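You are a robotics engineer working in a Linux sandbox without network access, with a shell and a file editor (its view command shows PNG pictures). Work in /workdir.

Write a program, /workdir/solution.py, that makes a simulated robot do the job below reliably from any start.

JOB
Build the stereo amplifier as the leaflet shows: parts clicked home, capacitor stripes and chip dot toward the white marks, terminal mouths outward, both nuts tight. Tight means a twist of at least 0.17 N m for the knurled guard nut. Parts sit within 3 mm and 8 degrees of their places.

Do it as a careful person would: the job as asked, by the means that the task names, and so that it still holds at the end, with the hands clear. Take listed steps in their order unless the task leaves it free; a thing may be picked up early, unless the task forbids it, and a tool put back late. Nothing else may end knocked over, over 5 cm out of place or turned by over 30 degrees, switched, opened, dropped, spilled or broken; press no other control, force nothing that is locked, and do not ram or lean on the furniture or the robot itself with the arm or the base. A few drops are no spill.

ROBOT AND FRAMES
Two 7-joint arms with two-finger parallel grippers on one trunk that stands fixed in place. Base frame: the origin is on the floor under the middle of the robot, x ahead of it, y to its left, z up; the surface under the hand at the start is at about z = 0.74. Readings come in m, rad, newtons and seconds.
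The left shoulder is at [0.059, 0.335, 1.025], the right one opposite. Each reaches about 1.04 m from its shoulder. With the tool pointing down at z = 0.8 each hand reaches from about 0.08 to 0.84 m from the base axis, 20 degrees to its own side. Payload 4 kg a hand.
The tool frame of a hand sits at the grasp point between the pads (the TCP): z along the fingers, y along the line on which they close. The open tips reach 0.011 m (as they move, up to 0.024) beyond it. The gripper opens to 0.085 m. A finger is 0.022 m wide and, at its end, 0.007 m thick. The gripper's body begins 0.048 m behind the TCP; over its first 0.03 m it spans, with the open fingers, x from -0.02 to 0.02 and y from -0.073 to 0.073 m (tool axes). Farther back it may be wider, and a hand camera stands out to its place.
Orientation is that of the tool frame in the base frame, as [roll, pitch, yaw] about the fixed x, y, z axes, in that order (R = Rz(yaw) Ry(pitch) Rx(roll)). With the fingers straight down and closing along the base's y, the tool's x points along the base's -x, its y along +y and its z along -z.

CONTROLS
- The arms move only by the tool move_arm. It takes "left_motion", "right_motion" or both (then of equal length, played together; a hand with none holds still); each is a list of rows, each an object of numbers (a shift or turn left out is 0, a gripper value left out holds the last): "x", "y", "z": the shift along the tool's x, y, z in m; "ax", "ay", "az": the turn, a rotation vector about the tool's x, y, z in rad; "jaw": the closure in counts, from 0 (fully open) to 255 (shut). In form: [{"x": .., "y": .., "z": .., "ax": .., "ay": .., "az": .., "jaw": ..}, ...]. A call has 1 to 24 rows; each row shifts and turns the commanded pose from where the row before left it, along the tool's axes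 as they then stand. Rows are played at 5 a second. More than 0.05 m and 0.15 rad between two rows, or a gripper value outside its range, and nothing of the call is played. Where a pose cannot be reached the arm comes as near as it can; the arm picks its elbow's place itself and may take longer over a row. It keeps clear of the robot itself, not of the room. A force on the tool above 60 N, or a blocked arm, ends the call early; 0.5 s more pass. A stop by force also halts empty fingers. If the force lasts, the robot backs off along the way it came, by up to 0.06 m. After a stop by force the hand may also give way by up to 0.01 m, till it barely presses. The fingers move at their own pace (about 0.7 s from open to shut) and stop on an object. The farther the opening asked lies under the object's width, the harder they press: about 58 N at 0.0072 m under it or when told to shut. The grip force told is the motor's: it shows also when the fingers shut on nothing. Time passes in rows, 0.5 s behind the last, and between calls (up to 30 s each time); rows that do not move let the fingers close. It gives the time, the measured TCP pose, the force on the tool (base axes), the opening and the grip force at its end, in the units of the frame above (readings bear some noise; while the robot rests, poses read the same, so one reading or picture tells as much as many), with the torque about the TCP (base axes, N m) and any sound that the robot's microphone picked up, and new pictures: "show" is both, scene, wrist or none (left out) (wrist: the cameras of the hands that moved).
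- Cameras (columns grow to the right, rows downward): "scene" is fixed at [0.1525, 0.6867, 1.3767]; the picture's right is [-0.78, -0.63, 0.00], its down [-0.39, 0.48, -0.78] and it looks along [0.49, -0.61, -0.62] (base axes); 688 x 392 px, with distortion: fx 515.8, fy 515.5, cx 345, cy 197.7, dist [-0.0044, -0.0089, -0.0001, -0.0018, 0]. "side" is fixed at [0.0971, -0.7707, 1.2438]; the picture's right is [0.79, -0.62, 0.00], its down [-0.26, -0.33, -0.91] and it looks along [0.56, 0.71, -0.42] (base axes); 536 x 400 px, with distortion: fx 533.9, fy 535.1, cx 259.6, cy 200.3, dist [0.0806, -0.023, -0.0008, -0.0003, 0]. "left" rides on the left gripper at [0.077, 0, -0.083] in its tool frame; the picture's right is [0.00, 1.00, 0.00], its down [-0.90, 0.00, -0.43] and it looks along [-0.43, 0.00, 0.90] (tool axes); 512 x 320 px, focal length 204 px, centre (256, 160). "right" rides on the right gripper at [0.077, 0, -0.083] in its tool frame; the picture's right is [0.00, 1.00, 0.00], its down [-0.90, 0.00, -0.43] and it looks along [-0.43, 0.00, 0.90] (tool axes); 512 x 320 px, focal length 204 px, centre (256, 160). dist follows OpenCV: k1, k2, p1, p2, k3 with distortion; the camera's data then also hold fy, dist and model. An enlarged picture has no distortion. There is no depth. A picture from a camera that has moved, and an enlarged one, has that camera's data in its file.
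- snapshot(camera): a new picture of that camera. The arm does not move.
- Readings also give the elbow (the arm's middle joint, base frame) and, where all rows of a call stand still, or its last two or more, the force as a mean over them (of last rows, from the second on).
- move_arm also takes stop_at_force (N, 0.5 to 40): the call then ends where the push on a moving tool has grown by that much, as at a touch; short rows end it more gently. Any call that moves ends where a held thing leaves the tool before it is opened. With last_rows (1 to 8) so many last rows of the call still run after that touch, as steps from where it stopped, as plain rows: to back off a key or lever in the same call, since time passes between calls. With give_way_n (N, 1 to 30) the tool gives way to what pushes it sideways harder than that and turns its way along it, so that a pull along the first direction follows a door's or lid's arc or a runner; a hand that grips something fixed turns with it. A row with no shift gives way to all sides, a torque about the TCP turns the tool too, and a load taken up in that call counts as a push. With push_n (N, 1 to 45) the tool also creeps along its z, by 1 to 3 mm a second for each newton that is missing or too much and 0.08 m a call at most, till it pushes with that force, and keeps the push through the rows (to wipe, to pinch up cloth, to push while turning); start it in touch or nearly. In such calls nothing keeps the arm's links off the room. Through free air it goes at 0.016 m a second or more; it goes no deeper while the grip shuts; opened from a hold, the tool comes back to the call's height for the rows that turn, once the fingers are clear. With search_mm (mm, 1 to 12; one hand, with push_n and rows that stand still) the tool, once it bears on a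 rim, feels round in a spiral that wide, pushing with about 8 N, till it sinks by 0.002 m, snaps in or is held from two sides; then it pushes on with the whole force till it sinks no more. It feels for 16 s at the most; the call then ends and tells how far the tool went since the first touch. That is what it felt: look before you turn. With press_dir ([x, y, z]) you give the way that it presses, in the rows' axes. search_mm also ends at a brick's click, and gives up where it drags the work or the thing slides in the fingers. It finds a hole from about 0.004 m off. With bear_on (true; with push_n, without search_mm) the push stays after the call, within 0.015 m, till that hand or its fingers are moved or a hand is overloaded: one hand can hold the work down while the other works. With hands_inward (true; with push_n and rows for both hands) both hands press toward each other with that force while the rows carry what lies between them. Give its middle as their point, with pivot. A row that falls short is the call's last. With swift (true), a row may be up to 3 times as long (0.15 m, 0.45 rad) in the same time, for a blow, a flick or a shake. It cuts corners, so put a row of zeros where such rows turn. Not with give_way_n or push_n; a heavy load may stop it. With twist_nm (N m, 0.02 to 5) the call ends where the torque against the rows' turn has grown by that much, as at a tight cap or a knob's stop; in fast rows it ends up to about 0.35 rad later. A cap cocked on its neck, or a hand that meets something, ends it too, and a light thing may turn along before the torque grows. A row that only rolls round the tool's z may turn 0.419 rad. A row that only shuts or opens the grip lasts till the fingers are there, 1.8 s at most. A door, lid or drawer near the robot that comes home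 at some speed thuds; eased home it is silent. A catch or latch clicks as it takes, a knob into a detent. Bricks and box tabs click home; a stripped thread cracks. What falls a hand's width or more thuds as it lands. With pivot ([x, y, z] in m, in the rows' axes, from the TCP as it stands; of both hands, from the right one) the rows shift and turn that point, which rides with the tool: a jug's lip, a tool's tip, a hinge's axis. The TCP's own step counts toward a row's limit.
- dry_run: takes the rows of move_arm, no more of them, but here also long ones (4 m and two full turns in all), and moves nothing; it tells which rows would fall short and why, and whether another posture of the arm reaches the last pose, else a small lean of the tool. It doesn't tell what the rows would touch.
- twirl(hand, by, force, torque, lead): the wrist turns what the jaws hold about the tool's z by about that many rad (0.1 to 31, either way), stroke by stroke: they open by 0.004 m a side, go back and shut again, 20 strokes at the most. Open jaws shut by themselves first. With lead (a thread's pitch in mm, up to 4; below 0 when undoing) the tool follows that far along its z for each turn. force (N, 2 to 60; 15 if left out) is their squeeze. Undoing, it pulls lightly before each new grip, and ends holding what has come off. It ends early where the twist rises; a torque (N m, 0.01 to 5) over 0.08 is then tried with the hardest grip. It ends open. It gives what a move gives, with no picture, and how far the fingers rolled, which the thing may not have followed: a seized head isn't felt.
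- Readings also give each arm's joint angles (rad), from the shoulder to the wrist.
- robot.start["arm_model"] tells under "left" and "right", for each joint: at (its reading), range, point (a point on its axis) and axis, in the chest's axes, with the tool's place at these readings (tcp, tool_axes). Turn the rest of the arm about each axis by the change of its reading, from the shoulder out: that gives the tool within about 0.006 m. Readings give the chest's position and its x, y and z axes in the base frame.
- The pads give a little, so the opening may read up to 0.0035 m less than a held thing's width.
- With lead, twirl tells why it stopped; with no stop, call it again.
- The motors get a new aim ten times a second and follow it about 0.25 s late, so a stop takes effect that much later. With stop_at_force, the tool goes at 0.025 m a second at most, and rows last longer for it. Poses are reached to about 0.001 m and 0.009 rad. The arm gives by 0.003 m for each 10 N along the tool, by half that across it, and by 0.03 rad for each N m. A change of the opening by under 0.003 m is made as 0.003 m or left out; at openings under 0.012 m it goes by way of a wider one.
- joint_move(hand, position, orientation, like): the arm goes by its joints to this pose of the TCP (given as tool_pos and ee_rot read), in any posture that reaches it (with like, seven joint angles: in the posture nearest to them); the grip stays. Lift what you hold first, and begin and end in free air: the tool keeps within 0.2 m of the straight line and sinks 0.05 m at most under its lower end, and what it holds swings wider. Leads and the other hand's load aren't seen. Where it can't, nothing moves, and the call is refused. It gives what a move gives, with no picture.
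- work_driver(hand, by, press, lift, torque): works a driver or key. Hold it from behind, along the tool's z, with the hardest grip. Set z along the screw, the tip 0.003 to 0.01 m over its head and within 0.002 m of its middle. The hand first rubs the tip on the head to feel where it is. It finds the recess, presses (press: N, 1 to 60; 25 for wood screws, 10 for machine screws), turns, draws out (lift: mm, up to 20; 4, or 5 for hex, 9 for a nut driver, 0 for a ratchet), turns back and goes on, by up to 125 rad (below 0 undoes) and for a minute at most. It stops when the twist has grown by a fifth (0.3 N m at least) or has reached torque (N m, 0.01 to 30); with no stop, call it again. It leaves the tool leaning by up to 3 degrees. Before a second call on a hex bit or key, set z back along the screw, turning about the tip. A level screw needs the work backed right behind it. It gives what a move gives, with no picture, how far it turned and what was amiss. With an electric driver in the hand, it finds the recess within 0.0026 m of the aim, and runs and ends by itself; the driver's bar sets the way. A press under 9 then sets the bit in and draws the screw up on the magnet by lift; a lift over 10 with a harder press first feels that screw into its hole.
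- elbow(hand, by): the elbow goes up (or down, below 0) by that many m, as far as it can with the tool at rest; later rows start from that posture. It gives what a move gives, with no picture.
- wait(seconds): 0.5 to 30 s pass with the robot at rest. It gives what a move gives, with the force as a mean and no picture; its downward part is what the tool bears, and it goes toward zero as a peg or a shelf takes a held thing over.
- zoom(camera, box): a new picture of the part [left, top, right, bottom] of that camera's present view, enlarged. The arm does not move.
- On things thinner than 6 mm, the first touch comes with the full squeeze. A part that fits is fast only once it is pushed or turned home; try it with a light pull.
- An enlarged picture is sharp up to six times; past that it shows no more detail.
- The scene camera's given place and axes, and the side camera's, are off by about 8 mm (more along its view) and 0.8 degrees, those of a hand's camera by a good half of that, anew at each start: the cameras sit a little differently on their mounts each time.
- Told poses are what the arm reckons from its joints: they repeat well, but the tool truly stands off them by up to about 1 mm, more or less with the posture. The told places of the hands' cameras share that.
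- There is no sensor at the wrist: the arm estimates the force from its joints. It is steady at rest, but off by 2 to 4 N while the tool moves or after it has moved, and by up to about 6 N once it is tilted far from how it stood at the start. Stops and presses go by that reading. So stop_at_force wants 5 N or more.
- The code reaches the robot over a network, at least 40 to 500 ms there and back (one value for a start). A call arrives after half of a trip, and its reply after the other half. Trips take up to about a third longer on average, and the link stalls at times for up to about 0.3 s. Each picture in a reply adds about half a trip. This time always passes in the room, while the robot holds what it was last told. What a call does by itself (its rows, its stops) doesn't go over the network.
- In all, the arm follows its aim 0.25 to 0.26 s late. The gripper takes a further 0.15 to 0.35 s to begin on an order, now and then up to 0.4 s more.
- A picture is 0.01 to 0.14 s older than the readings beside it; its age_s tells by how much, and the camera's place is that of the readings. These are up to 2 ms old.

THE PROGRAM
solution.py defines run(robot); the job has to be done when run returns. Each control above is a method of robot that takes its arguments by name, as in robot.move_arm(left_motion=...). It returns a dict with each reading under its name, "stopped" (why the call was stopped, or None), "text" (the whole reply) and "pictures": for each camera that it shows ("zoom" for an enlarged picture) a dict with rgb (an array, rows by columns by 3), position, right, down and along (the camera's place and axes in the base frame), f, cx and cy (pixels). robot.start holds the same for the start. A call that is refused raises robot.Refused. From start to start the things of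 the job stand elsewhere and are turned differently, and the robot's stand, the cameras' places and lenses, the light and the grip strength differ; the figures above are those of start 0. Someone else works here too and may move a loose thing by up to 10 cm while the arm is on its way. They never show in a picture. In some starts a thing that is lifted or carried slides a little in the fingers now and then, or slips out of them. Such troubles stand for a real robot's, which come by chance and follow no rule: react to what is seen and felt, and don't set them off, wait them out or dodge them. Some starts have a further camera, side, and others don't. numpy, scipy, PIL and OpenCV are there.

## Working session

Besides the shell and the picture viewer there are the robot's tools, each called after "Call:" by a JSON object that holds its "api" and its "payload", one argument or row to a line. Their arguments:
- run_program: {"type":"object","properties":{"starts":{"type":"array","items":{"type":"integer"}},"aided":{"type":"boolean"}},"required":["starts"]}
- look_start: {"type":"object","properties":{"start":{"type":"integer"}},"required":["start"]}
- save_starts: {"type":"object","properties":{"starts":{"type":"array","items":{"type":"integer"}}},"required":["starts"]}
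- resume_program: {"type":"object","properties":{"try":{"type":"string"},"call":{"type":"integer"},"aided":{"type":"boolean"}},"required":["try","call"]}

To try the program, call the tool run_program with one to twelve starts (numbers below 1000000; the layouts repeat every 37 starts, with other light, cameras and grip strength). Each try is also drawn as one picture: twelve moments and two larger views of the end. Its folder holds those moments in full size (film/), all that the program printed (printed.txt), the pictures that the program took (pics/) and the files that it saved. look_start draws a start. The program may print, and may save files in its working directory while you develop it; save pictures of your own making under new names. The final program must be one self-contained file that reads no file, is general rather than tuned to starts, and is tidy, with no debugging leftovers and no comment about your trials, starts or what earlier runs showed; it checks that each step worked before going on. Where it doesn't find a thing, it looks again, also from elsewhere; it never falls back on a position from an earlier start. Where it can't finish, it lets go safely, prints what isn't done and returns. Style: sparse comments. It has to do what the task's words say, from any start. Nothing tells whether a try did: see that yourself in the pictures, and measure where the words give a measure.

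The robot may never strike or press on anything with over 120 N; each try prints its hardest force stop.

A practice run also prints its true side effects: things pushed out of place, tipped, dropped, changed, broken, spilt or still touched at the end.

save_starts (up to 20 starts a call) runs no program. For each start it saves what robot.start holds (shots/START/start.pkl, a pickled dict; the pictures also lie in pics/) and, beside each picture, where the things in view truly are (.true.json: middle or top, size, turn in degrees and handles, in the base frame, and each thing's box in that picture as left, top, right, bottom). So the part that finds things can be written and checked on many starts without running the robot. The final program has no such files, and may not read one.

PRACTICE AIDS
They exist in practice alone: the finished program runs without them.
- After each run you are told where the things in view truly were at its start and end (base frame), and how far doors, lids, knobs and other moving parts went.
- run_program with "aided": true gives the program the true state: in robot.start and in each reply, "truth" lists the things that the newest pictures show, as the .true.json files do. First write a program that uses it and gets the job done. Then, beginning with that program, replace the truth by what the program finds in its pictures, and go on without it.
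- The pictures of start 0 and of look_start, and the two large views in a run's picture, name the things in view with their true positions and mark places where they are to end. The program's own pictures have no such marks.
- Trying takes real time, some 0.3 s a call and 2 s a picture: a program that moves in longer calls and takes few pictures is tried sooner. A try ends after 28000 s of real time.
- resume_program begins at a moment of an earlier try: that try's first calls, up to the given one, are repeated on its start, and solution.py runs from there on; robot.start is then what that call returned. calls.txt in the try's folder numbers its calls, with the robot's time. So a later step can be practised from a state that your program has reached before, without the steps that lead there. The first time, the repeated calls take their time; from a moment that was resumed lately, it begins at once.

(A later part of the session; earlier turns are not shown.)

Call:
{"api": "run_program", "payload": {
  "starts": [105,106,107,108,111,112,113,114,115,120,121,122]
}}

```text
start 105: the program ran to its end; ended at 2136 s after 1249 calls; force stops 0; side effects: none; picture: runs/032_start105/film.png
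truly, at the start (base frame, m): amplifier chassis middle [0.571, 0.05, 0.787], turned -90.0 degrees; spacer sleeve middle [0.726, -0.235, 0.769], turned 37.0 degrees; spacer sleeve middle [0.504, -0.352, 0.761], turned 82.0 degrees; heat sink middle [0.591, 0.303, 0.759], turned 169.0 degrees; guard plate middle [0.706, 0.05, 0.762], turned -90.0 degrees; amplifier chip middle [0.704, 0.221, 0.754], turned 126.0 degrees; relay middle [0.692, 0.43, 0.751], turned -103.0 degrees; blade fuse middle [0.792, 0.305, 0.743], turned 17.0 degrees; smoothing capacitor middle [0.514, 0.487, 0.751], turned -94.0 degrees; output choke middle [0.652, 0.276, 0.755], turned 5.0 degrees; terminal block middle [0.737, -0.112, 0.755], turned -114.0 degrees; small tone knob middle [0.722, -0.314, 0.756], turned 29.0 degrees; knurled guard nut middle [0.707, -0.404, 0.746], turned 49.0 degrees; smoothing capacitor middle [0.776, 0.405, 0.751], turned -159.0 degrees; output choke middle [0.707, 0.337, 0.755], turned 26.0 degrees; terminal block middle [0.444, 0.107, 0.747], turned 135.0 degrees
truly, at the end (base frame, m): amplifier chassis middle [0.571, 0.05, 0.787], turned -90.0 degrees; spacer sleeve middle [0.618, 0.1, 0.789], turned 119.0 degrees; spacer sleeve middle [0.618, -0.093, 0.789], turned -158.0 degrees; heat sink middle [0.619, 0.003, 0.794], turned -90.0 degrees; guard plate middle [0.618, 0.003, 0.812], turned -90.0 degrees; amplifier chip middle [0.618, 0.003, 0.776], turned -90.0 degrees; relay middle [0.571, 0.005, 0.778], turned 90.0 degrees; blade fuse middle [0.571, 0.088, 0.778], turned 90.0 degrees; smoothing capacitor middle [0.618, -0.057, 0.787], turned -91.0 degrees; output choke middle [0.571, 0.047, 0.777], turned 180.0 degrees; terminal block middle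 [0.57, -0.085, 0.779], turned -90.0 degrees; small tone knob middle [0.521, 0.029, 0.783], turned 166.0 degrees; knurled guard nut middle [0.618, -0.093, 0.821], turned 15.0 degrees; smoothing capacitor middle [0.619, 0.065, 0.787], turned -92.0 degrees; output choke middle [0.57, -0.037, 0.777], turned 179.0 degrees; terminal block middle [0.52, -0.085, 0.779], turned -90.0 degrees

start 106: the program ran to its end; ended at 2417 s after 1198 calls; force stops 0; side effects: none; picture: runs/032_start106/film.png
truly, at the start (base frame, m): amplifier chassis middle [0.621, -0.05, 0.787], turned -90.0 degrees; spacer sleeve middle [0.585, -0.469, 0.761], turned 60.0 degrees; spacer sleeve middle [0.653, -0.277, 0.769], turned -38.0 degrees; heat sink middle [0.571, 0.174, 0.759], turned -16.0 degrees; guard plate middle [0.756, -0.05, 0.762], turned -90.0 degrees; amplifier chip middle [0.908, 0.218, 0.746], turned 18.0 degrees; relay middle [0.666, 0.389, 0.748], turned -177.0 degrees; blade fuse middle [0.584, 0.267, 0.751], turned -94.0 degrees; smoothing capacitor middle [0.483, -0.001, 0.751], turned 100.0 degrees; output choke middle [0.724, 0.376, 0.747], turned -92.0 degrees; terminal block middle [0.656, -0.515, 0.747], turned 12.0 degrees; small tone knob middle [0.713, -0.304, 0.756], turned -73.0 degrees; knurled guard nut middle [0.624, -0.366, 0.754], turned 102.0 degrees; smoothing capacitor middle [0.769, 0.189, 0.759], turned 141.0 degrees; output choke middle [0.771, 0.084, 0.755], turned -90.0 degrees; terminal block middle [0.448, -0.219, 0.747], turned -19.0 degrees
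truly, at the end (base frame, m): amplifier chassis middle [0.621, -0.05, 0.787], turned -90.0 degrees; spacer sleeve middle [0.67, -0.193, 0.789], turned 18.0 degrees; spacer sleeve middle [0.67, 0.002, 0.789], turned 6.0 degrees; heat sink middle [0.669, -0.095, 0.794], turned -90.0 degrees; guard plate middle [0.669, -0.095, 0.812], turned -90.0 degrees; amplifier chip middle [0.67, -0.095, 0.777], turned -90.0 degrees; relay middle [0.622, -0.095, 0.778], turned 90.0 degrees; blade fuse middle [0.621, -0.01, 0.778], turned 90.0 degrees; smoothing capacitor middle [0.669, -0.034, 0.787], turned -90.0 degrees; output choke middle [0.622, -0.137, 0.777], turned -90.0 degrees; terminal block middle [0.572, -0.185, 0.779], turned -90.0 degrees; small tone knob middle [0.571, -0.021, 0.783], turned -79.0 degrees; knurled guard nut middle [0.67, -0.192, 0.821], turned 126.0 degrees; smoothing capacitor middle [0.67, -0.156, 0.787], turned -90.0 degrees; output choke middle [0.621, -0.053, 0.777], turned -180.0 degrees; terminal block middle [0.622, -0.185, 0.779], turned -90.0 degrees

start 107: the program ran to its end; ended at 2005 s after 1065 calls; force stops 0; side effects: none; picture: runs/032_start107/film.png
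truly, at the start (base frame, m): amplifier chassis middle [0.571, -0.05, 0.787], turned -90.0 degrees; spacer sleeve middle [0.785, -0.293, 0.761], turned -152.0 degrees; spacer sleeve middle [0.481, -0.254, 0.769], turned -28.0 degrees; heat sink middle [0.551, 0.342, 0.756], turned 43.0 degrees; guard plate middle [0.706, -0.05, 0.762], turned -90.0 degrees; amplifier chip middle [0.451, 0.363, 0.746], turned -159.0 degrees; relay middle [0.645, 0.312, 0.756], turned 84.0 degrees; blade fuse middle [0.417, 0.141, 0.743], turned -109.0 degrees; smoothing capacitor middle [0.572, 0.165, 0.759], turned -57.0 degrees; output choke middle [0.505, 0.203, 0.755], turned -76.0 degrees; terminal block middle [0.685, -0.222, 0.755], turned -29.0 degrees; small tone knob middle [0.372, -0.198, 0.748], turned 173.0 degrees; knurled guard nut middle [0.835, -0.366, 0.746], turned 49.0 degrees; smoothing capacitor middle [0.741, 0.199, 0.759], turned -45.0 degrees; output choke middle [0.488, 0.15, 0.755], turned -79.0 degrees; terminal block middle [0.4, -0.4, 0.747], turned -27.0 degrees
truly, at the end (base frame, m): amplifier chassis middle [0.57, -0.05, 0.787], turned -90.0 degrees; spacer sleeve middle [0.617, -0.193, 0.789], turned 114.0 degrees; spacer sleeve middle [0.618, 0.001, 0.789], turned 81.0 degrees; heat sink middle [0.618, -0.097, 0.794], turned -90.0 degrees; guard plate middle [0.618, -0.095, 0.812], turned -90.0 degrees; amplifier chip middle [0.619, -0.096, 0.776], turned -90.0 degrees; relay middle [0.57, -0.095, 0.778], turned -91.0 degrees; blade fuse middle [0.571, -0.011, 0.778], turned 90.0 degrees; smoothing capacitor middle [0.618, -0.035, 0.787], turned -90.0 degrees; output choke middle [0.57, -0.137, 0.777], turned 90.0 degrees; terminal block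 middle [0.57, -0.185, 0.779], turned -91.0 degrees; small tone knob middle [0.52, -0.021, 0.783], turned -50.0 degrees; knurled guard nut middle [0.618, -0.193, 0.821], turned 176.0 degrees; smoothing capacitor middle [0.618, -0.157, 0.787], turned -90.0 degrees; output choke middle [0.57, -0.053, 0.777], turned -180.0 degrees; terminal block middle [0.52, -0.185, 0.779], turned -90.0 degrees

start 108: the program ran to its end; ended at 1821 s after 1086 calls; force stops 0; side effects: none; picture: runs/032_start108/film.png
truly, at the start (base frame, m): amplifier chassis middle [0.571, -0.05, 0.787], turned -90.0 degrees; spacer sleeve middle [0.69, -0.41, 0.769], turned -106.0 degrees; spacer sleeve middle [0.455, -0.269, 0.746], turned -90.0 degrees; heat sink middle [0.496, 0.389, 0.751], turned -135.0 degrees; guard plate middle [0.706, -0.05, 0.762], turned -90.0 degrees; amplifier chip middle [0.566, 0.221, 0.754], turned 104.0 degrees; relay middle [0.418, 0.176, 0.748], turned -179.0 degrees; blade fuse middle [0.516, 0.24, 0.751], turned 86.0 degrees; smoothing capacitor middle [0.65, 0.388, 0.751], turned -79.0 degrees; output choke middle [0.822, 0.268, 0.747], turned 149.0 degrees; terminal block middle [0.421, -0.433, 0.747], turned -114.0 degrees; small tone knob middle [0.332, -0.193, 0.748], turned 123.0 degrees; knurled guard nut middle [0.735, -0.349, 0.754], turned -52.0 degrees; smoothing capacitor middle [0.808, 0.203, 0.751], turned 140.0 degrees; output choke middle [0.744, 0.208, 0.755], turned 10.0 degrees; terminal block middle [0.844, -0.37, 0.747], turned -114.0 degrees
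truly, at the end (base frame, m): amplifier chassis middle [0.57, -0.05, 0.787], turned -90.0 degrees; spacer sleeve middle [0.618, -0.193, 0.789], turned -152.0 degrees; spacer sleeve middle [0.619, 0.001, 0.789], turned 76.0 degrees; heat sink middle [0.619, -0.096, 0.794], turned 90.0 degrees; guard plate middle [0.618, -0.096, 0.812], turned -90.0 degrees; amplifier chip middle [0.618, -0.096, 0.777], turned -90.0 degrees; relay middle [0.57, -0.095, 0.778], turned -90.0 degrees; blade fuse middle [0.571, -0.011, 0.778], turned 89.0 degrees; smoothing capacitor middle [0.618, -0.157, 0.787], turned -90.0 degrees; output choke middle [0.57, -0.137, 0.777], turned 90.0 degrees; terminal block middle [0.52, -0.185, 0.779], turned -90.0 degrees; small tone knob middle [0.52, -0.071, 0.783], turned -49.0 degrees; knurled guard nut middle [0.618, -0.193, 0.821], turned 126.0 degrees; smoothing capacitor middle [0.618, -0.035, 0.787], turned -90.0 degrees; output choke middle [0.57, -0.053, 0.777], turned -90.0 degrees; terminal block middle [0.57, -0.185, 0.779], turned -90.0 degrees

start 111: the program ran to its end; ended at 2897 s after 1923 calls; force stops 1, the hardest at 60 N; side effects: none; picture: runs/032_start111/film.png
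truly, at the start (base frame, m): amplifier chassis middle [0.571, -0.05, 0.787], turned -90.0 degrees; spacer sleeve middle [0.623, -0.454, 0.761], turned -113.0 degrees; spacer sleeve middle [0.536, -0.399, 0.769], turned 8.0 degrees; heat sink middle [0.57, 0.399, 0.751], turned 2.0 degrees; guard plate middle [0.706, -0.05, 0.762], turned -90.0 degrees; amplifier chip middle [0.726, 0.138, 0.754], turned 82.0 degrees; relay middle [0.634, 0.314, 0.756], turned -11.0 degrees; blade fuse middle [0.59, 0.217, 0.751], turned 55.0 degrees; smoothing capacitor middle [0.724, 0.378, 0.751], turned -146.0 degrees; output choke middle [0.427, 0.015, 0.747], turned 133.0 degrees; terminal block middle [0.711, -0.378, 0.755], turned -114.0 degrees; small tone knob middle [0.441, -0.196, 0.748], turned -104.0 degrees; knurled guard nut middle [0.485, -0.338, 0.754], turned 131.0 degrees; smoothing capacitor middle [0.483, 0.374, 0.751], turned 8.0 degrees; output choke middle [0.42, 0.243, 0.747], turned -55.0 degrees; terminal block middle [0.525, -0.316, 0.755], turned 99.0 degrees
truly, at the end (base frame, m): amplifier chassis middle [0.571, -0.05, 0.787], turned -90.0 degrees; spacer sleeve middle [0.619, -0.193, 0.789], turned -19.0 degrees; spacer sleeve middle [0.62, 0.001, 0.789], turned 110.0 degrees; heat sink middle [0.619, -0.096, 0.794], turned -90.0 degrees; guard plate middle [0.619, -0.096, 0.812], turned -90.0 degrees; amplifier chip middle [0.619, -0.096, 0.777], turned -90.0 degrees; relay middle [0.571, -0.095, 0.778], turned -90.0 degrees; blade fuse middle [0.571, -0.01, 0.778], turned 90.0 degrees; smoothing capacitor middle [0.619, -0.157, 0.787], turned -90.0 degrees; output choke middle [0.571, -0.053, 0.777], turned -90.0 degrees; terminal block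 middle [0.521, -0.185, 0.779], turned -90.0 degrees; small tone knob middle [0.521, -0.021, 0.783], turned 55.0 degrees; knurled guard nut middle [0.619, -0.193, 0.821], turned -143.0 degrees; smoothing capacitor middle [0.619, -0.035, 0.787], turned -89.0 degrees; output choke middle [0.571, -0.137, 0.777], turned -90.0 degrees; terminal block middle [0.571, -0.185, 0.779], turned -90.0 degrees

start 112: the program ran to its end; ended at 1234 s after 678 calls; force stops 0; side effects: none; picture: runs/032_start112/film.png
truly, at the start (base frame, m): amplifier chassis middle [0.571, 0.1, 0.787], turned -90.0 degrees; spacer sleeve middle [0.555, -0.109, 0.769], turned 170.0 degrees; spacer sleeve middle [0.65, -0.179, 0.769], turned 150.0 degrees; heat sink middle [0.831, 0.466, 0.751], turned -180.0 degrees; guard plate middle [0.706, 0.1, 0.762], turned -90.0 degrees; amplifier chip middle [0.758, 0.37, 0.746], turned 120.0 degrees; relay middle [0.827, 0.339, 0.748], turned 30.0 degrees; blade fuse middle [0.468, 0.357, 0.747], turned -53.0 degrees; smoothing capacitor middle [0.655, 0.534, 0.751], turned 12.0 degrees; output choke middle [0.504, 0.515, 0.747], turned -143.0 degrees; terminal block middle [0.739, -0.24, 0.755], turned -36.0 degrees; small tone knob middle [0.482, -0.339, 0.748], turned -1.0 degrees; knurled guard nut middle [0.733, -0.342, 0.746], turned 104.0 degrees; smoothing capacitor middle [0.517, 0.385, 0.759], turned -152.0 degrees; output choke middle [0.721, 0.312, 0.755], turned -149.0 degrees; terminal block middle [0.381, -0.049, 0.747], turned 131.0 degrees
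truly, at the end (base frame, m): amplifier chassis middle [0.571, 0.1, 0.787], turned -90.0 degrees; spacer sleeve middle [0.555, -0.109, 0.769], turned 170.0 degrees; spacer sleeve middle [0.65, -0.179, 0.769], turned 150.0 degrees; heat sink middle [0.831, 0.466, 0.751], turned -180.0 degrees; guard plate middle [0.706, 0.1, 0.762], turned -90.0 degrees; amplifier chip middle [0.758, 0.37, 0.746], turned 120.0 degrees; relay middle [0.923, 0.434, 0.748], turned 34.0 degrees; blade fuse middle [0.468, 0.357, 0.747], turned -53.0 degrees; smoothing capacitor middle [0.655, 0.534, 0.751], turned 12.0 degrees; output choke middle [0.504, 0.515, 0.747], turned -143.0 degrees; terminal block middle [0.739, -0.24, 0.755], turned -36.0 degrees; small tone knob middle [0.482, -0.339, 0.748], turned -1.0 degrees; knurled guard nut middle [0.733, -0.342, 0.746], turned 104.0 degrees; smoothing capacitor middle [0.517, 0.385, 0.759], turned -152.0 degrees; output choke middle [0.721, 0.312, 0.755], turned -149.0 degrees; terminal block middle [0.381, -0.049, 0.747], turned 131.0 degrees
Stopped: the relay couldn't be put in: the left hand finds no way. Not put in: relay, fuse, chip, terminal, terminal, choke, choke, capacitor, capacitor, heat sink, sleeve, sleeve, guard plate, nut, nut, volume knob, tone knob, tone knob

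start 113: the program ran to its end; ended at 1927 s after 1148 calls; force stops 0; side effects: none; picture: runs/032_start113/film.png
truly, at the start (base frame, m): amplifier chassis middle [0.571, -0.05, 0.787], turned -90.0 degrees; spacer sleeve middle [0.417, -0.457, 0.761], turned -38.0 degrees; spacer sleeve middle [0.575, -0.264, 0.769], turned 65.0 degrees; heat sink middle [0.507, 0.308, 0.759], turned 134.0 degrees; guard plate middle [0.706, -0.05, 0.762], turned -90.0 degrees; amplifier chip middle [0.441, -0.161, 0.746], turned -42.0 degrees; relay middle [0.615, 0.382, 0.748], turned 108.0 degrees; blade fuse middle [0.471, 0.164, 0.746], turned -94.0 degrees; smoothing capacitor middle [0.536, 0.384, 0.751], turned -5.0 degrees; output choke middle [0.725, 0.173, 0.755], turned -161.0 degrees; terminal block middle [0.772, -0.341, 0.747], turned -8.0 degrees; small tone knob middle [0.711, -0.22, 0.756], turned -77.0 degrees; knurled guard nut middle [0.628, -0.388, 0.754], turned -105.0 degrees; smoothing capacitor middle [0.835, 0.272, 0.751], turned -141.0 degrees; output choke middle [0.586, 0.344, 0.748], turned -96.0 degrees; terminal block middle [0.607, -0.474, 0.747], turned -13.0 degrees
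truly, at the end (base frame, m): amplifier chassis middle [0.567, -0.051, 0.787], turned -91.0 degrees; spacer sleeve middle [0.612, -0.195, 0.789], turned -30.0 degrees; spacer sleeve middle [0.617, -0.001, 0.789], turned -150.0 degrees; heat sink middle [0.614, -0.098, 0.794], turned 89.0 degrees; guard plate middle [0.614, -0.097, 0.812], turned -91.0 degrees; amplifier chip middle [0.614, -0.098, 0.777], turned -91.0 degrees; relay middle [0.566, -0.096, 0.778], turned 89.0 degrees; blade fuse middle [0.568, -0.012, 0.778], turned 88.0 degrees; smoothing capacitor middle [0.613, -0.159, 0.787], turned -91.0 degrees; output choke middle [0.567, -0.054, 0.777], turned 179.0 degrees; terminal block middle [0.564, -0.186, 0.779], turned -91.0 degrees; small tone knob middle [0.518, -0.021, 0.783], turned 69.0 degrees; knurled guard nut middle [0.612, -0.195, 0.821], turned -71.0 degrees; smoothing capacitor middle [0.616, -0.037, 0.787], turned -91.0 degrees; output choke middle [0.565, -0.138, 0.777], turned -92.0 degrees; terminal block middle [0.514, -0.185, 0.779], turned -92.0 degrees

start 114: the program ran to its end; ended at 2254 s after 1252 calls; force stops 0; side effects: none; picture: runs/032_start114/film.png
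truly, at the start (base frame, m): amplifier chassis middle [0.571, 0.15, 0.787], turned -90.0 degrees; spacer sleeve middle [0.531, -0.275, 0.761], turned -121.0 degrees; spacer sleeve middle [0.681, -0.013, 0.769], turned 143.0 degrees; heat sink middle [0.623, 0.575, 0.751], turned 3.0 degrees; guard plate middle [0.706, 0.15, 0.762], turned -90.0 degrees; amplifier chip middle [0.556, 0.504, 0.754], turned -163.0 degrees; relay middle [0.566, 0.409, 0.756], turned 170.0 degrees; blade fuse middle [0.397, 0.364, 0.743], turned -15.0 degrees; smoothing capacitor middle [0.469, 0.351, 0.757], turned 147.0 degrees; output choke middle [0.67, 0.343, 0.755], turned -70.0 degrees; terminal block middle [0.711, -0.142, 0.755], turned 150.0 degrees; small tone knob middle [0.414, -0.203, 0.748], turned 4.0 degrees; knurled guard nut middle [0.665, -0.138, 0.754], turned -72.0 degrees; smoothing capacitor middle [0.72, 0.483, 0.759], turned 151.0 degrees; output choke middle [0.688, 0.585, 0.747], turned 153.0 degrees; terminal block middle [0.806, -0.097, 0.747], turned 44.0 degrees
truly, at the end (base frame, m): amplifier chassis middle [0.57, 0.15, 0.787], turned -90.0 degrees; spacer sleeve middle [0.617, 0.006, 0.789], turned -23.0 degrees; spacer sleeve middle [0.618, 0.201, 0.789], turned 111.0 degrees; heat sink middle [0.618, 0.103, 0.794], turned -91.0 degrees; guard plate middle [0.617, 0.103, 0.812], turned -90.0 degrees; amplifier chip middle [0.618, 0.104, 0.777], turned -90.0 degrees; relay middle [0.57, 0.105, 0.778], turned -90.0 degrees; blade fuse middle [0.571, 0.189, 0.778], turned 89.0 degrees; smoothing capacitor middle [0.618, 0.165, 0.787], turned -90.0 degrees; output choke middle [0.57, 0.147, 0.777], turned 180.0 degrees; terminal block middle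 [0.57, 0.015, 0.779], turned -90.0 degrees; small tone knob middle [0.521, 0.179, 0.783], turned 20.0 degrees; knurled guard nut middle [0.618, 0.007, 0.821], turned -35.0 degrees; smoothing capacitor middle [0.618, 0.043, 0.787], turned -91.0 degrees; output choke middle [0.57, 0.063, 0.777], turned 90.0 degrees; terminal block middle [0.52, 0.015, 0.779], turned -90.0 degrees

start 115: the program ran to its end; ended at 2142 s after 1146 calls; force stops 0; side effects: none; picture: runs/032_start115/film.png
truly, at the start (base frame, m): amplifier chassis middle [0.621, -0.05, 0.787], turned -90.0 degrees; spacer sleeve middle [0.528, -0.308, 0.769], turned -142.0 degrees; spacer sleeve middle [0.664, -0.371, 0.769], turned 128.0 degrees; heat sink middle [0.367, 0.105, 0.751], turned -43.0 degrees; guard plate middle [0.756, -0.05, 0.762], turned -90.0 degrees; amplifier chip middle [0.843, 0.256, 0.746], turned -60.0 degrees; relay middle [0.791, 0.186, 0.756], turned 20.0 degrees; blade fuse middle [0.753, 0.377, 0.743], turned -173.0 degrees; smoothing capacitor middle [0.672, 0.388, 0.751], turned -94.0 degrees; output choke middle [0.527, 0.299, 0.755], turned 134.0 degrees; terminal block middle [0.774, -0.433, 0.751], turned -90.0 degrees; small tone knob middle [0.628, -0.395, 0.756], turned 39.0 degrees; knurled guard nut middle [0.69, -0.431, 0.75], turned 12.0 degrees; smoothing capacitor middle [0.581, 0.401, 0.751], turned -170.0 degrees; output choke middle [0.473, 0.302, 0.747], turned 26.0 degrees; terminal block middle [0.756, -0.366, 0.755], turned 165.0 degrees
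truly, at the end (base frame, m): amplifier chassis middle [0.62, -0.05, 0.787], turned -90.0 degrees; spacer sleeve middle [0.668, 0.002, 0.789], turned 98.0 degrees; spacer sleeve middle [0.668, -0.193, 0.789], turned -157.0 degrees; heat sink middle [0.668, -0.095, 0.794], turned -90.0 degrees; guard plate middle [0.667, -0.095, 0.812], turned -90.0 degrees; amplifier chip middle [0.668, -0.096, 0.777], turned -90.0 degrees; relay middle [0.62, -0.095, 0.778], turned -90.0 degrees; smoothing capacitor middle [0.668, -0.035, 0.787], turned -90.0 degrees; output choke middle [0.62, -0.053, 0.777], turned -91.0 degrees; terminal block middle [0.569, -0.184, 0.779], turned -90.0 degrees; small tone knob middle [0.57, -0.07, 0.783], turned 140.0 degrees; knurled guard nut middle [0.667, -0.193, 0.821], turned -110.0 degrees; smoothing capacitor middle [0.667, -0.157, 0.787], turned -91.0 degrees; output choke middle [0.62, -0.137, 0.777], turned 179.0 degrees; terminal block middle [0.619, -0.185, 0.779], turned -90.0 degrees; small tone knob middle [0.57, -0.02, 0.783], turned -132.0 degrees

start 120: the program ran to its end; ended at 4939 s after 3280 calls; force stops 0; side effects: none; picture: runs/032_start120/film.png
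truly, at the start (base frame, m): amplifier chassis middle [0.571, 0.1, 0.787], turned -90.0 degrees; spacer sleeve middle [0.696, -0.033, 0.769], turned 7.0 degrees; spacer sleeve middle [0.641, -0.094, 0.769], turned -168.0 degrees; heat sink middle [0.525, 0.493, 0.756], turned -103.0 degrees; guard plate middle [0.706, 0.1, 0.762], turned -90.0 degrees; amplifier chip middle [0.587, 0.528, 0.746], turned -128.0 degrees; relay middle [0.765, 0.357, 0.749], turned 152.0 degrees; blade fuse middle [0.525, 0.392, 0.751], turned -20.0 degrees; smoothing capacitor middle [0.64, 0.423, 0.759], turned -158.0 degrees; output choke middle [0.429, 0.059, 0.747], turned -43.0 degrees; terminal block middle [0.731, -0.038, 0.755], turned -33.0 degrees; small tone knob middle [0.656, -0.301, 0.748], turned 41.0 degrees; knurled guard nut middle [0.7, -0.186, 0.754], turned 28.0 degrees; smoothing capacitor middle [0.757, 0.27, 0.754], turned -23.0 degrees; output choke middle [0.81, 0.388, 0.747], turned -141.0 degrees; terminal block middle [0.574, -0.13, 0.755], turned 177.0 degrees
truly, at the end (base frame, m): amplifier chassis middle [0.563, 0.1, 0.787], turned -93.0 degrees; spacer sleeve middle [0.614, 0.148, 0.789], turned 70.0 degrees; spacer sleeve middle [0.603, -0.045, 0.789], turned 158.0 degrees; heat sink middle [0.609, 0.051, 0.794], turned -92.0 degrees; guard plate middle [0.609, 0.051, 0.812], turned 87.0 degrees; amplifier chip middle [0.609, 0.051, 0.777], turned -94.0 degrees; relay middle [0.561, 0.055, 0.778], turned 87.0 degrees; blade fuse middle [0.565, 0.139, 0.778], turned 87.0 degrees; smoothing capacitor middle [0.606, -0.01, 0.787], turned -92.0 degrees; output choke middle [0.563, 0.097, 0.777], turned -93.0 degrees; terminal block middle [0.556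, -0.035, 0.779], turned -92.0 degrees; small tone knob middle [0.514, 0.131, 0.783], turned 152.0 degrees; knurled guard nut middle [0.604, -0.045, 0.821], turned -125.0 degrees; smoothing capacitor middle [0.612, 0.112, 0.787], turned -93.0 degrees; output choke middle [0.559, 0.013, 0.777], turned -94.0 degrees; terminal block middle [0.506, -0.033, 0.779], turned -93.0 degrees
Stopped: the tone knob couldn't be put in: the left hand didn't get where it should. Not put in: tone knob

start 121: the program ran to its end; ended at 1879 s after 1140 calls; force stops 0; side effects: none; picture: runs/032_start121/film.png
truly, at the start (base frame, m): amplifier chassis middle [0.571, 0.05, 0.787], turned -90.0 degrees; spacer sleeve middle [0.7, -0.107, 0.769], turned -92.0 degrees; spacer sleeve middle [0.64, -0.297, 0.769], turned -34.0 degrees; heat sink middle [0.833, 0.308, 0.751], turned 145.0 degrees; guard plate middle [0.706, 0.05, 0.762], turned -90.0 degrees; amplifier chip middle [0.569, 0.364, 0.754], turned -134.0 degrees; relay middle [0.515, 0.378, 0.756], turned 101.0 degrees; blade fuse middle [0.764, 0.097, 0.743], turned -87.0 degrees; smoothing capacitor middle [0.804, 0.381, 0.751], turned 74.0 degrees; output choke middle [0.614, 0.476, 0.747], turned -82.0 degrees; terminal block middle [0.677, -0.336, 0.747], turned -100.0 degrees; small tone knob middle [0.738, -0.3, 0.756], turned 24.0 degrees; knurled guard nut middle [0.713, -0.379, 0.746], turned 165.0 degrees; smoothing capacitor middle [0.731, 0.402, 0.759], turned 68.0 degrees; output choke middle [0.406, 0.353, 0.747], turned 109.0 degrees; terminal block middle [0.556, -0.139, 0.755], turned 149.0 degrees
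truly, at the end (base frame, m): amplifier chassis middle [0.571, 0.05, 0.787], turned -90.0 degrees; spacer sleeve middle [0.618, 0.101, 0.789], turned -40.0 degrees; spacer sleeve middle [0.618, -0.093, 0.789], turned 122.0 degrees; heat sink middle [0.619, 0.004, 0.794], turned 90.0 degrees; guard plate middle [0.618, 0.005, 0.812], turned -90.0 degrees; amplifier chip middle [0.619, 0.004, 0.777], turned -90.0 degrees; relay middle [0.571, 0.005, 0.778], turned 90.0 degrees; blade fuse middle [0.571, 0.089, 0.778], turned 90.0 degrees; smoothing capacitor middle [0.619, -0.057, 0.787], turned -90.0 degrees; output choke middle [0.571, -0.037, 0.777], turned 180.0 degrees; terminal block middle [0.52, -0.085, 0.779], turned -90.0 degrees; small tone knob middle [0.521, 0.029, 0.783], turned -111.0 degrees; knurled guard nut middle [0.618, -0.093, 0.821], turned -32.0 degrees; smoothing capacitor middle [0.619, 0.065, 0.787], turned -90.0 degrees; output choke middle [0.571, 0.047, 0.777], turned 90.0 degrees; terminal block middle [0.57, -0.085, 0.779], turned -90.0 degrees

start 122: the program ran to its end; ended at 2174 s after 1273 calls; force stops 0; side effects: none; picture: runs/032_start122/film.png
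truly, at the start (base frame, m): amplifier chassis middle [0.571, 0.15, 0.787], turned -90.0 degrees; spacer sleeve middle [0.449, 0.109, 0.761], turned 163.0 degrees; spacer sleeve middle [0.801, -0.18, 0.761], turned -148.0 degrees; heat sink middle [0.707, 0.372, 0.759], turned -122.0 degrees; guard plate middle [0.706, 0.15, 0.762], turned -90.0 degrees; amplifier chip middle [0.324, 0.313, 0.746], turned 39.0 degrees; relay middle [0.621, 0.473, 0.756], turned -31.0 degrees; blade fuse middle [0.472, 0.516, 0.749], turned -125.0 degrees; smoothing capacitor middle [0.535, 0.561, 0.751], turned 0.0 degrees; output choke middle [0.421, 0.209, 0.747], turned -153.0 degrees; terminal block middle [0.384, -0.153, 0.747], turned 159.0 degrees; small tone knob middle [0.786, -0.142, 0.748], turned -22.0 degrees; knurled guard nut middle [0.555, -0.052, 0.754], turned 135.0 degrees; smoothing capacitor middle [0.655, 0.57, 0.751], turned 47.0 degrees; output choke middle [0.825, 0.515, 0.747], turned -35.0 degrees; terminal block middle [0.797, -0.275, 0.747], turned -134.0 degrees
truly, at the end (base frame, m): amplifier chassis middle [0.571, 0.15, 0.787], turned -90.0 degrees; spacer sleeve middle [0.619, 0.201, 0.789], turned -157.0 degrees; spacer sleeve middle [0.619, 0.007, 0.789], turned -58.0 degrees; heat sink middle [0.619, 0.103, 0.794], turned 90.0 degrees; guard plate middle [0.619, 0.104, 0.812], turned 90.0 degrees; amplifier chip middle [0.619, 0.104, 0.777], turned -90.0 degrees; relay middle [0.571, 0.105, 0.778], turned 90.0 degrees; blade fuse middle [0.571, 0.189, 0.778], turned 90.0 degrees; smoothing capacitor middle [0.619, 0.165, 0.787], turned -90.0 degrees; output choke middle [0.571, 0.147, 0.777], turned 90.0 degrees; small tone knob middle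 [0.521, 0.129, 0.783], turned -95.0 degrees; knurled guard nut middle [0.619, 0.201, 0.821], turned -100.0 degrees; smoothing capacitor middle [0.619, 0.043, 0.787], turned -90.0 degrees; output choke middle [0.571, 0.063, 0.777], turned 180.0 degrees; terminal block middle [0.521, 0.015, 0.779], turned -90.0 degrees; small tone knob middle [0.521, 0.179, 0.783], turned -75.0 degrees
```

```bash
cd /workdir; ls runs/032_start112 runs/032_start120 | head -30; ls runs/032_start112/pics | wc -l; tail -50 runs/032_start112/calls.txt | cut -c1-200
```

```text
runs/032_start112:
calls.txt
film
film.png
pics
printed.txt
solution.py

runs/032_start120:
calls.txt
film
film.png
pics
printed.txt
solution.py
308
629 1142.4 s wait
630 1142.4 s zoom
631 1142.7 s dry_run
632 1146.8 s move_arm
633 1147.8 s wait
634 1147.9 s zoom
635 1148.1 s dry_run
636 1151.0 s move_arm
637 1152.0 s wait
638 1152.1 s zoom
639 1152.3 s dry_run
640 1156.8 s move_arm
641 1157.9 s wait
642 1157.9 s zoom
643 1158.2 s dry_run
644 1160.8 s move_arm
645 1161.8 s wait
646 1161.9 s zoom
647 1162.1 s dry_run
648 1164.5 s move_arm
649 1165.5 s wait
650 1165.5 s zoom
651 1165.8 s dry_run
652 1168.9 s move_arm
653 1169.9 s wait
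654 1170.0 s zoom
655 1170.2 s dry_run
656 1172.9 s move_arm
657 1173.9 s wait
658 1174.0 s zoom
659 1174.2 s dry_run
660 1177.2 s move_arm
661 1178.2 s wait
662 1178.3 s zoom
663 1178.6 s dry_run
664 1184.1 s move_arm
665 1185.1 s wait
666 1185.2 s zoom
667 1185.6 s dry_run
668 1189.9 s move_arm
669 1191.0 s wait
670 1191.0 s zoom
671 1194.0 s move_arm
672 1195.1 s move_arm
673 1197.5 s move_arm
674 1198.4 s move_arm
675 1228.5 s dry_run
676 1232.6 s move_arm
677 1232.7 s dry_run
678 1234.4 s move_arm
```

View /workdir/runs/032_start112/film.png

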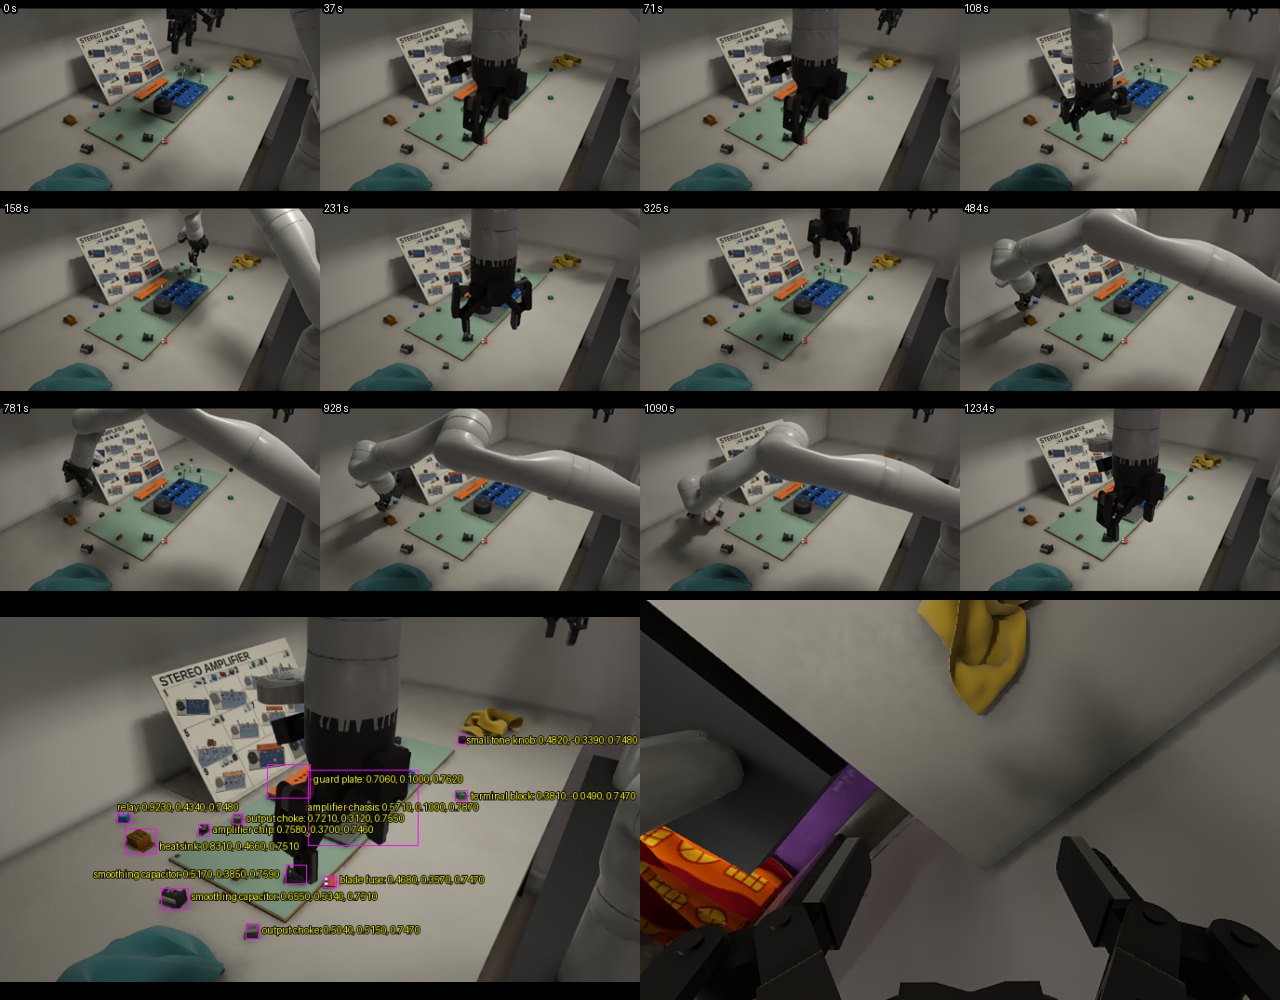

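View /workdir/runs/032_start120/film.png

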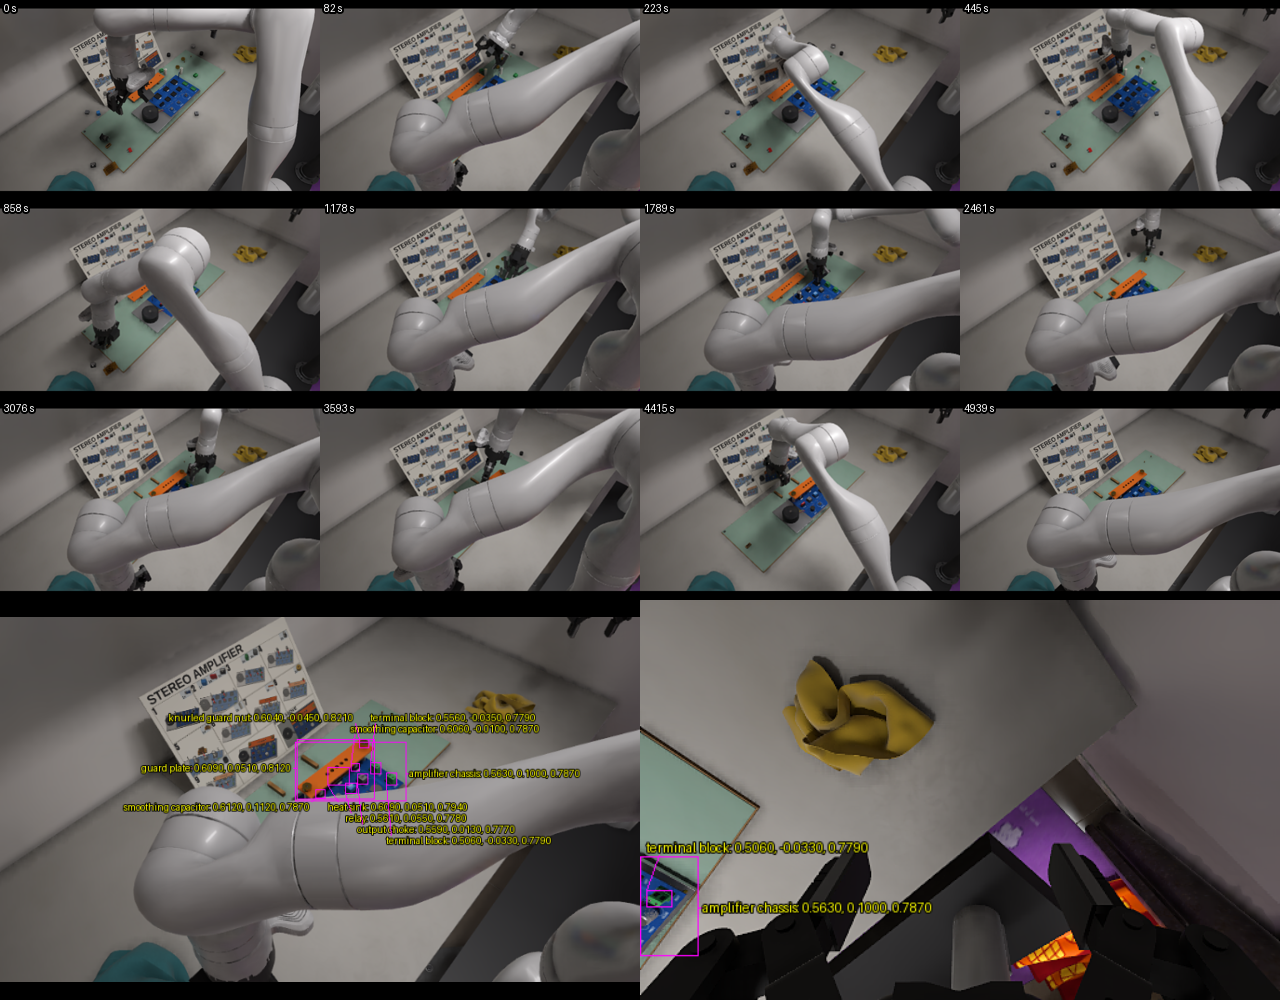

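```bash
cd /workdir; cat src/i_grasps.py
```

```text
# ---------------------------------------------------------------- how to hold a part

SLACK = 7 * MM
Grasps = namedtuple("Grasps", "turns widths spots costs")
Move = namedtuple("Move", "cost arm grasp hold width start end")


@functools.lru_cache(None)
def grasps_of(kind):
    """Ways to hold a kind: the tool's turns in the part's frame, and for each some places of the TCP with their costs."""
    rows = []
    for side, tilt in itertools.product(kind.sides, np.arange(0, 360, 10) * DEG):
        size, closing = np.r_[side.section, side.top - side.bottom], np.eye(3)[side.axis]
        middle = EZ * (side.top + side.bottom) / 2
        patch = np.stack(np.meshgrid(*(np.linspace(-s, s, int(s / 0.4) + 1) for s in size * (1 - closing) / 2)), -1).reshape(-1, 3)
        ahead = turn(closing * tilt) @ (EX if side.axis == 2 else -EZ)
        across = np.cross(closing, ahead)
        x, z = patch @ across, patch @ ahead
        steps = np.arange(-8, 9) * max(1.5, np.ptp(x) / 16) if kind.folds or abs(ahead[2]) < 0.999 else np.zeros(17)
        offset, depth = (a.ravel() for a in np.meshgrid(steps, z.min() + np.arange(3, 24) * (1 if np.ptp(z) > 14 else 0.7)))
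        inset = np.minimum(FINGER / MM - np.abs(x - offset[:, None]), depth[:, None] - z)
        touch = np.clip(inset, 0, 1)
        touch /= touch.sum(1, keepdims=True) + 1e-9
        spread = np.sqrt(np.maximum(touch @ (x * x + z * z) - (touch @ x) ** 2 - (touch @ z) ** 2, 1e-3))
        tips = middle + offset[:, None] * across + depth[:, None] * ahead
        costs = (7 / spread + 5 / inset.max(1).clip(0.01, 8) + 0.04 * np.abs(touch @ x - offset) + 0.03 * np.abs(touch @ x)
                 + 0.05 * np.maximum(depth - z.min() - 14, 0))
        lowest = tips[:, 2] - FINGER / MM * abs(across[2]) - 38 * max(ahead[2], 0)
        costs[(costs > 11) | (lowest < side.floor) | (depth - (kind.shape.hull / MM - middle).dot(ahead).min() > 36)] = np.inf
        width = size[side.axis] * MM
        for sense in (1, -1):
            R = np.c_[sense * across, sense * closing, ahead]
            rows.append((R, width, tips * MM - ahead * tip_depth(width), costs + side.cost))
    return Grasps(*(np.array(column) for column in zip(*rows)))


class Stand:
    """What it costs each arm to use each grasp on a part that stands in one of some poses.

    shunned lists arms with the tool poses in which they had trouble.
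    """

    def __init__(self, arms, kind, poses, relief, shunned, lean=65 * DEG, lean_cost=1.0):
        grasps = self.grasps = grasps_of(kind)
        self.arms, self.poses = arms, poses
        self.costs = np.full((len(arms), *grasps.costs.shape), np.inf, np.float32)
        self.choice = np.zeros(self.costs.shape, np.uint8)
        for k, pose in enumerate(poses):
            tools = pose @ frame(grasps.turns, grasps.spots.mean(1))
            leans, skews = np.arccos(-tools[:, 2, 2].clip(-1, 1)), np.abs(tools[:, 2, 1])
            strains = np.array([np.maximum(arm.strain(tools), arm.strain(shifted(tools, EZ * 0.05))) for arm in arms])
            efforts = 5 * np.maximum(strains - 0.3, 0) ** 2 + 0.3 * strains + lean_cost * leans ** 2 + 2 * skews
            for arm, tool in shunned:
                near = np.linalg.norm(tools[:, :3, 3] - tool[:3, 3], axis=1) < 0.035
                efforts[arms.index(arm)] += 2.5 * near * ((tools[:, :3, :3] * tool[:3, :3]).sum((1, 2)) > 2.8)
            efforts[(strains > 0.92) | (leans > lean + 0.01) | (skews > 0.6)] = np.inf
            for g in np.flatnonzero(np.isfinite(efforts).any(0)):
                worth = np.isfinite(grasps.costs[g]) & (efforts[:, g, None] < self.costs[:, g]).any(0)
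                worth[worth] = relief.admits(tools[g, :3, :3], apply(pose, grasps.spots[g, worth]), grasps.widths[g] + SLACK)
                better = worth & (efforts[:, g, None] < self.costs[:, g])
                self.costs[:, g] = np.where(better, efforts[:, g, None], self.costs[:, g])
                self.choice[:, g][better] = k
        self.usable = np.isfinite(self.costs).any((0, 2))

    def move_to(self, other):
        """The best way to take the part from here to there."""
        shared = np.flatnonzero(self.usable & other.usable)
        if not len(shared):
            return Move(np.inf, *[None] * 6)
        costs = self.costs[:, shared] + other.costs[:, shared] + self.grasps.costs[shared]
        a, g, m = np.unravel_index(costs.argmin(), costs.shape)
        cost, g = costs[a, g, m], shared[g]
        return Move(cost, self.arms[a], (a, g), frame(self.grasps.turns[g], self.grasps.spots[g, m]), self.grasps.widths[g],
                    self.poses[self.choice[a, g, m]], other.poses[other.choice[a, g, m]])


def views_of(kind, pose):
    """The poses that tell the same of a part; a round one is first spun till its x is level."""
    if not kind.folds:
        pose = pose @ frame(spin(np.arctan2(-pose[2, 0], pose[2, 1])))
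        return pose @ kind.twins[::2 if abs(pose[2, 2]) > 0.8 else 12]
    return pose @ kind.twins


def resting(kind, R, spot):
    return frame(R, spot - [*(R @ kind.shape.middle)[:2], (kind.shape.hull @ R[2]).min()])


def free_spots(arms, relief, near):
    """Level places with room round them to put a part down on, the best first."""
    x, y = np.meshgrid(np.arange(-0.26, 0.13, 0.01), np.arange(-0.42, 0.45, 0.01), indexing="ij")
    spots = np.stack([x, y, 0 * x], -1).reshape(-1, 3)
    spots[:, 2] = relief.height(spots)
    ring = heading(np.arange(16) * np.pi / 8, np.full(16, np.pi / 2)).T
    level = (np.abs(relief.height(spots[:, None] + 0.035 * ring) - spots[:, 2:]).max(1) < MM) & (spots[:, 2] < MAT + MM)
    spots = spots[level & (relief.height(spots, 30) < spots[:, 2] + MM)]
    crowding = sum(np.mean(relief.height(spots[:, None] + r * ring, 14) > spots[:, 2:] + 0.01, 1) for r in (0.05, 0.075, 0.1))
    spans = np.array([np.abs(np.linalg.norm((spots - arm.shoulder)[:, :2], axis=1) - 0.53) for arm in arms])
    costs = 1.5 * crowding + 8 * spans.min(0) + 5 * spans.max(0) + np.linalg.norm(spots - near, axis=1)
    while np.isfinite(costs).any():
        spot = spots[costs.argmin()]
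        costs[np.linalg.norm(spots - spot, axis=1) < 0.09] = np.inf
        yield spot


def plan(arms, kind, pose, place, relief, shunned):
    """The next move toward the place, if any, and whether it ends there or on the bench, for a new grasp."""
    detour = 3.5
    here = Stand(arms, kind, views_of(kind, pose), relief, shunned)
    there = Stand(arms, kind, views_of(kind, lifted(place, kind.short)), relief, shunned, kind.lean, 3.0)
    direct = here.move_to(there)
    best, total = direct, direct.cost
    rests = kind.turns(kind.ups, 30 * DEG) if here.usable.any() and there.usable.any() else []
    for k, spot in enumerate(free_spots(arms, relief, pose[:3, 3]) if rests else ()):
        if total < 2 * grasps_of(kind).costs.min() + detour + 2 + 6 * k or k > 3:
            break
        stages = [Stand(arms, kind, views_of(kind, resting(kind, R, spot)), relief, shunned) for R in rests]
        onward = np.array([stage.move_to(there).cost for stage in stages])
        moves = [here.move_to(stage) for stage in stages]
        for stage, move, rest in zip(stages, moves, onward):
            if np.isfinite(move.cost) and not np.isfinite(rest):
                rest = detour + min([stage.move_to(stages[j]).cost + onward[j] for j in np.argsort(onward)[:12]])
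            if move.cost + detour + rest < total:
                best, total = move, move.cost + detour + rest
    return (best if np.isfinite(total) else None), best is direct


def pressing_poses(arms, top, relief, shift=0 * EZ):
    """Arms, and poses in which their shut finger tips touch the top of a part and can go on by the shift; the best first."""
    corners = np.c_[oblong(22, 14) * MM, np.full(4, tip_depth(SHUT))] @ np.swapaxes(FINE_ATTITUDES, 1, 2)
    lowest = corners[..., 2:] < corners[..., 2:].min(1, keepdims=True) + 0.5 * MM
    poses = frame(FINE_ATTITUDES, top - (corners * lowest).sum(1) / lowest.sum(1))
    options = []
    for arm in arms:
        strain = np.maximum(arm.strain(poses), arm.strain(shifted(poses, shift)))
        costs = strain.clip(0.3) + 4 * np.arccos(-poses[:, 2, 2].clip(-1, 1)) + 0.05 * np.abs(arm.posture(poses)[2] - arm.joints[6])
        options += [(costs[k] + 0.2 * (arm is not arms[0]), arm, poses[k]) for k in np.flatnonzero(strain < 0.9)]
    for _, arm, pose in sorted(options, key=lambda option: option[0]):
        if relief.admits(pose[:3, :3], pose[:3, 3] - EZ * 2 * MM + np.outer((0, 0.5, 1), shift), SHUT).all():
            yield arm, pose


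def ways_out(kind, pose, relief):
    """Shifts that take a part into the open and toward the board without meeting anything, the best first."""
    hull, ring = apply(pose, kind.shape.hull), heading(np.arange(24) * np.pi / 12, np.full(24, np.pi / 2)).T

    def cost(shift):
        met = (relief.height(hull + shift * np.linspace(0.2, 1, 8)[:, None, None]) > hull[:, 2] + MM).mean()
        round_it = relief.height(hull.mean(0) + shift + ring * np.array([0.025, 0.045, 0.07])[:, None, None])
        return met + np.clip(round_it - hull[:, 2].min(), 0, 0.03).mean() + 0.04 * np.linalg.norm(hull.mean(0) + shift + 0.1 * EX)

    return sorted([*ring * 0.04, *ring[::2] * 0.07], key=cost)
```

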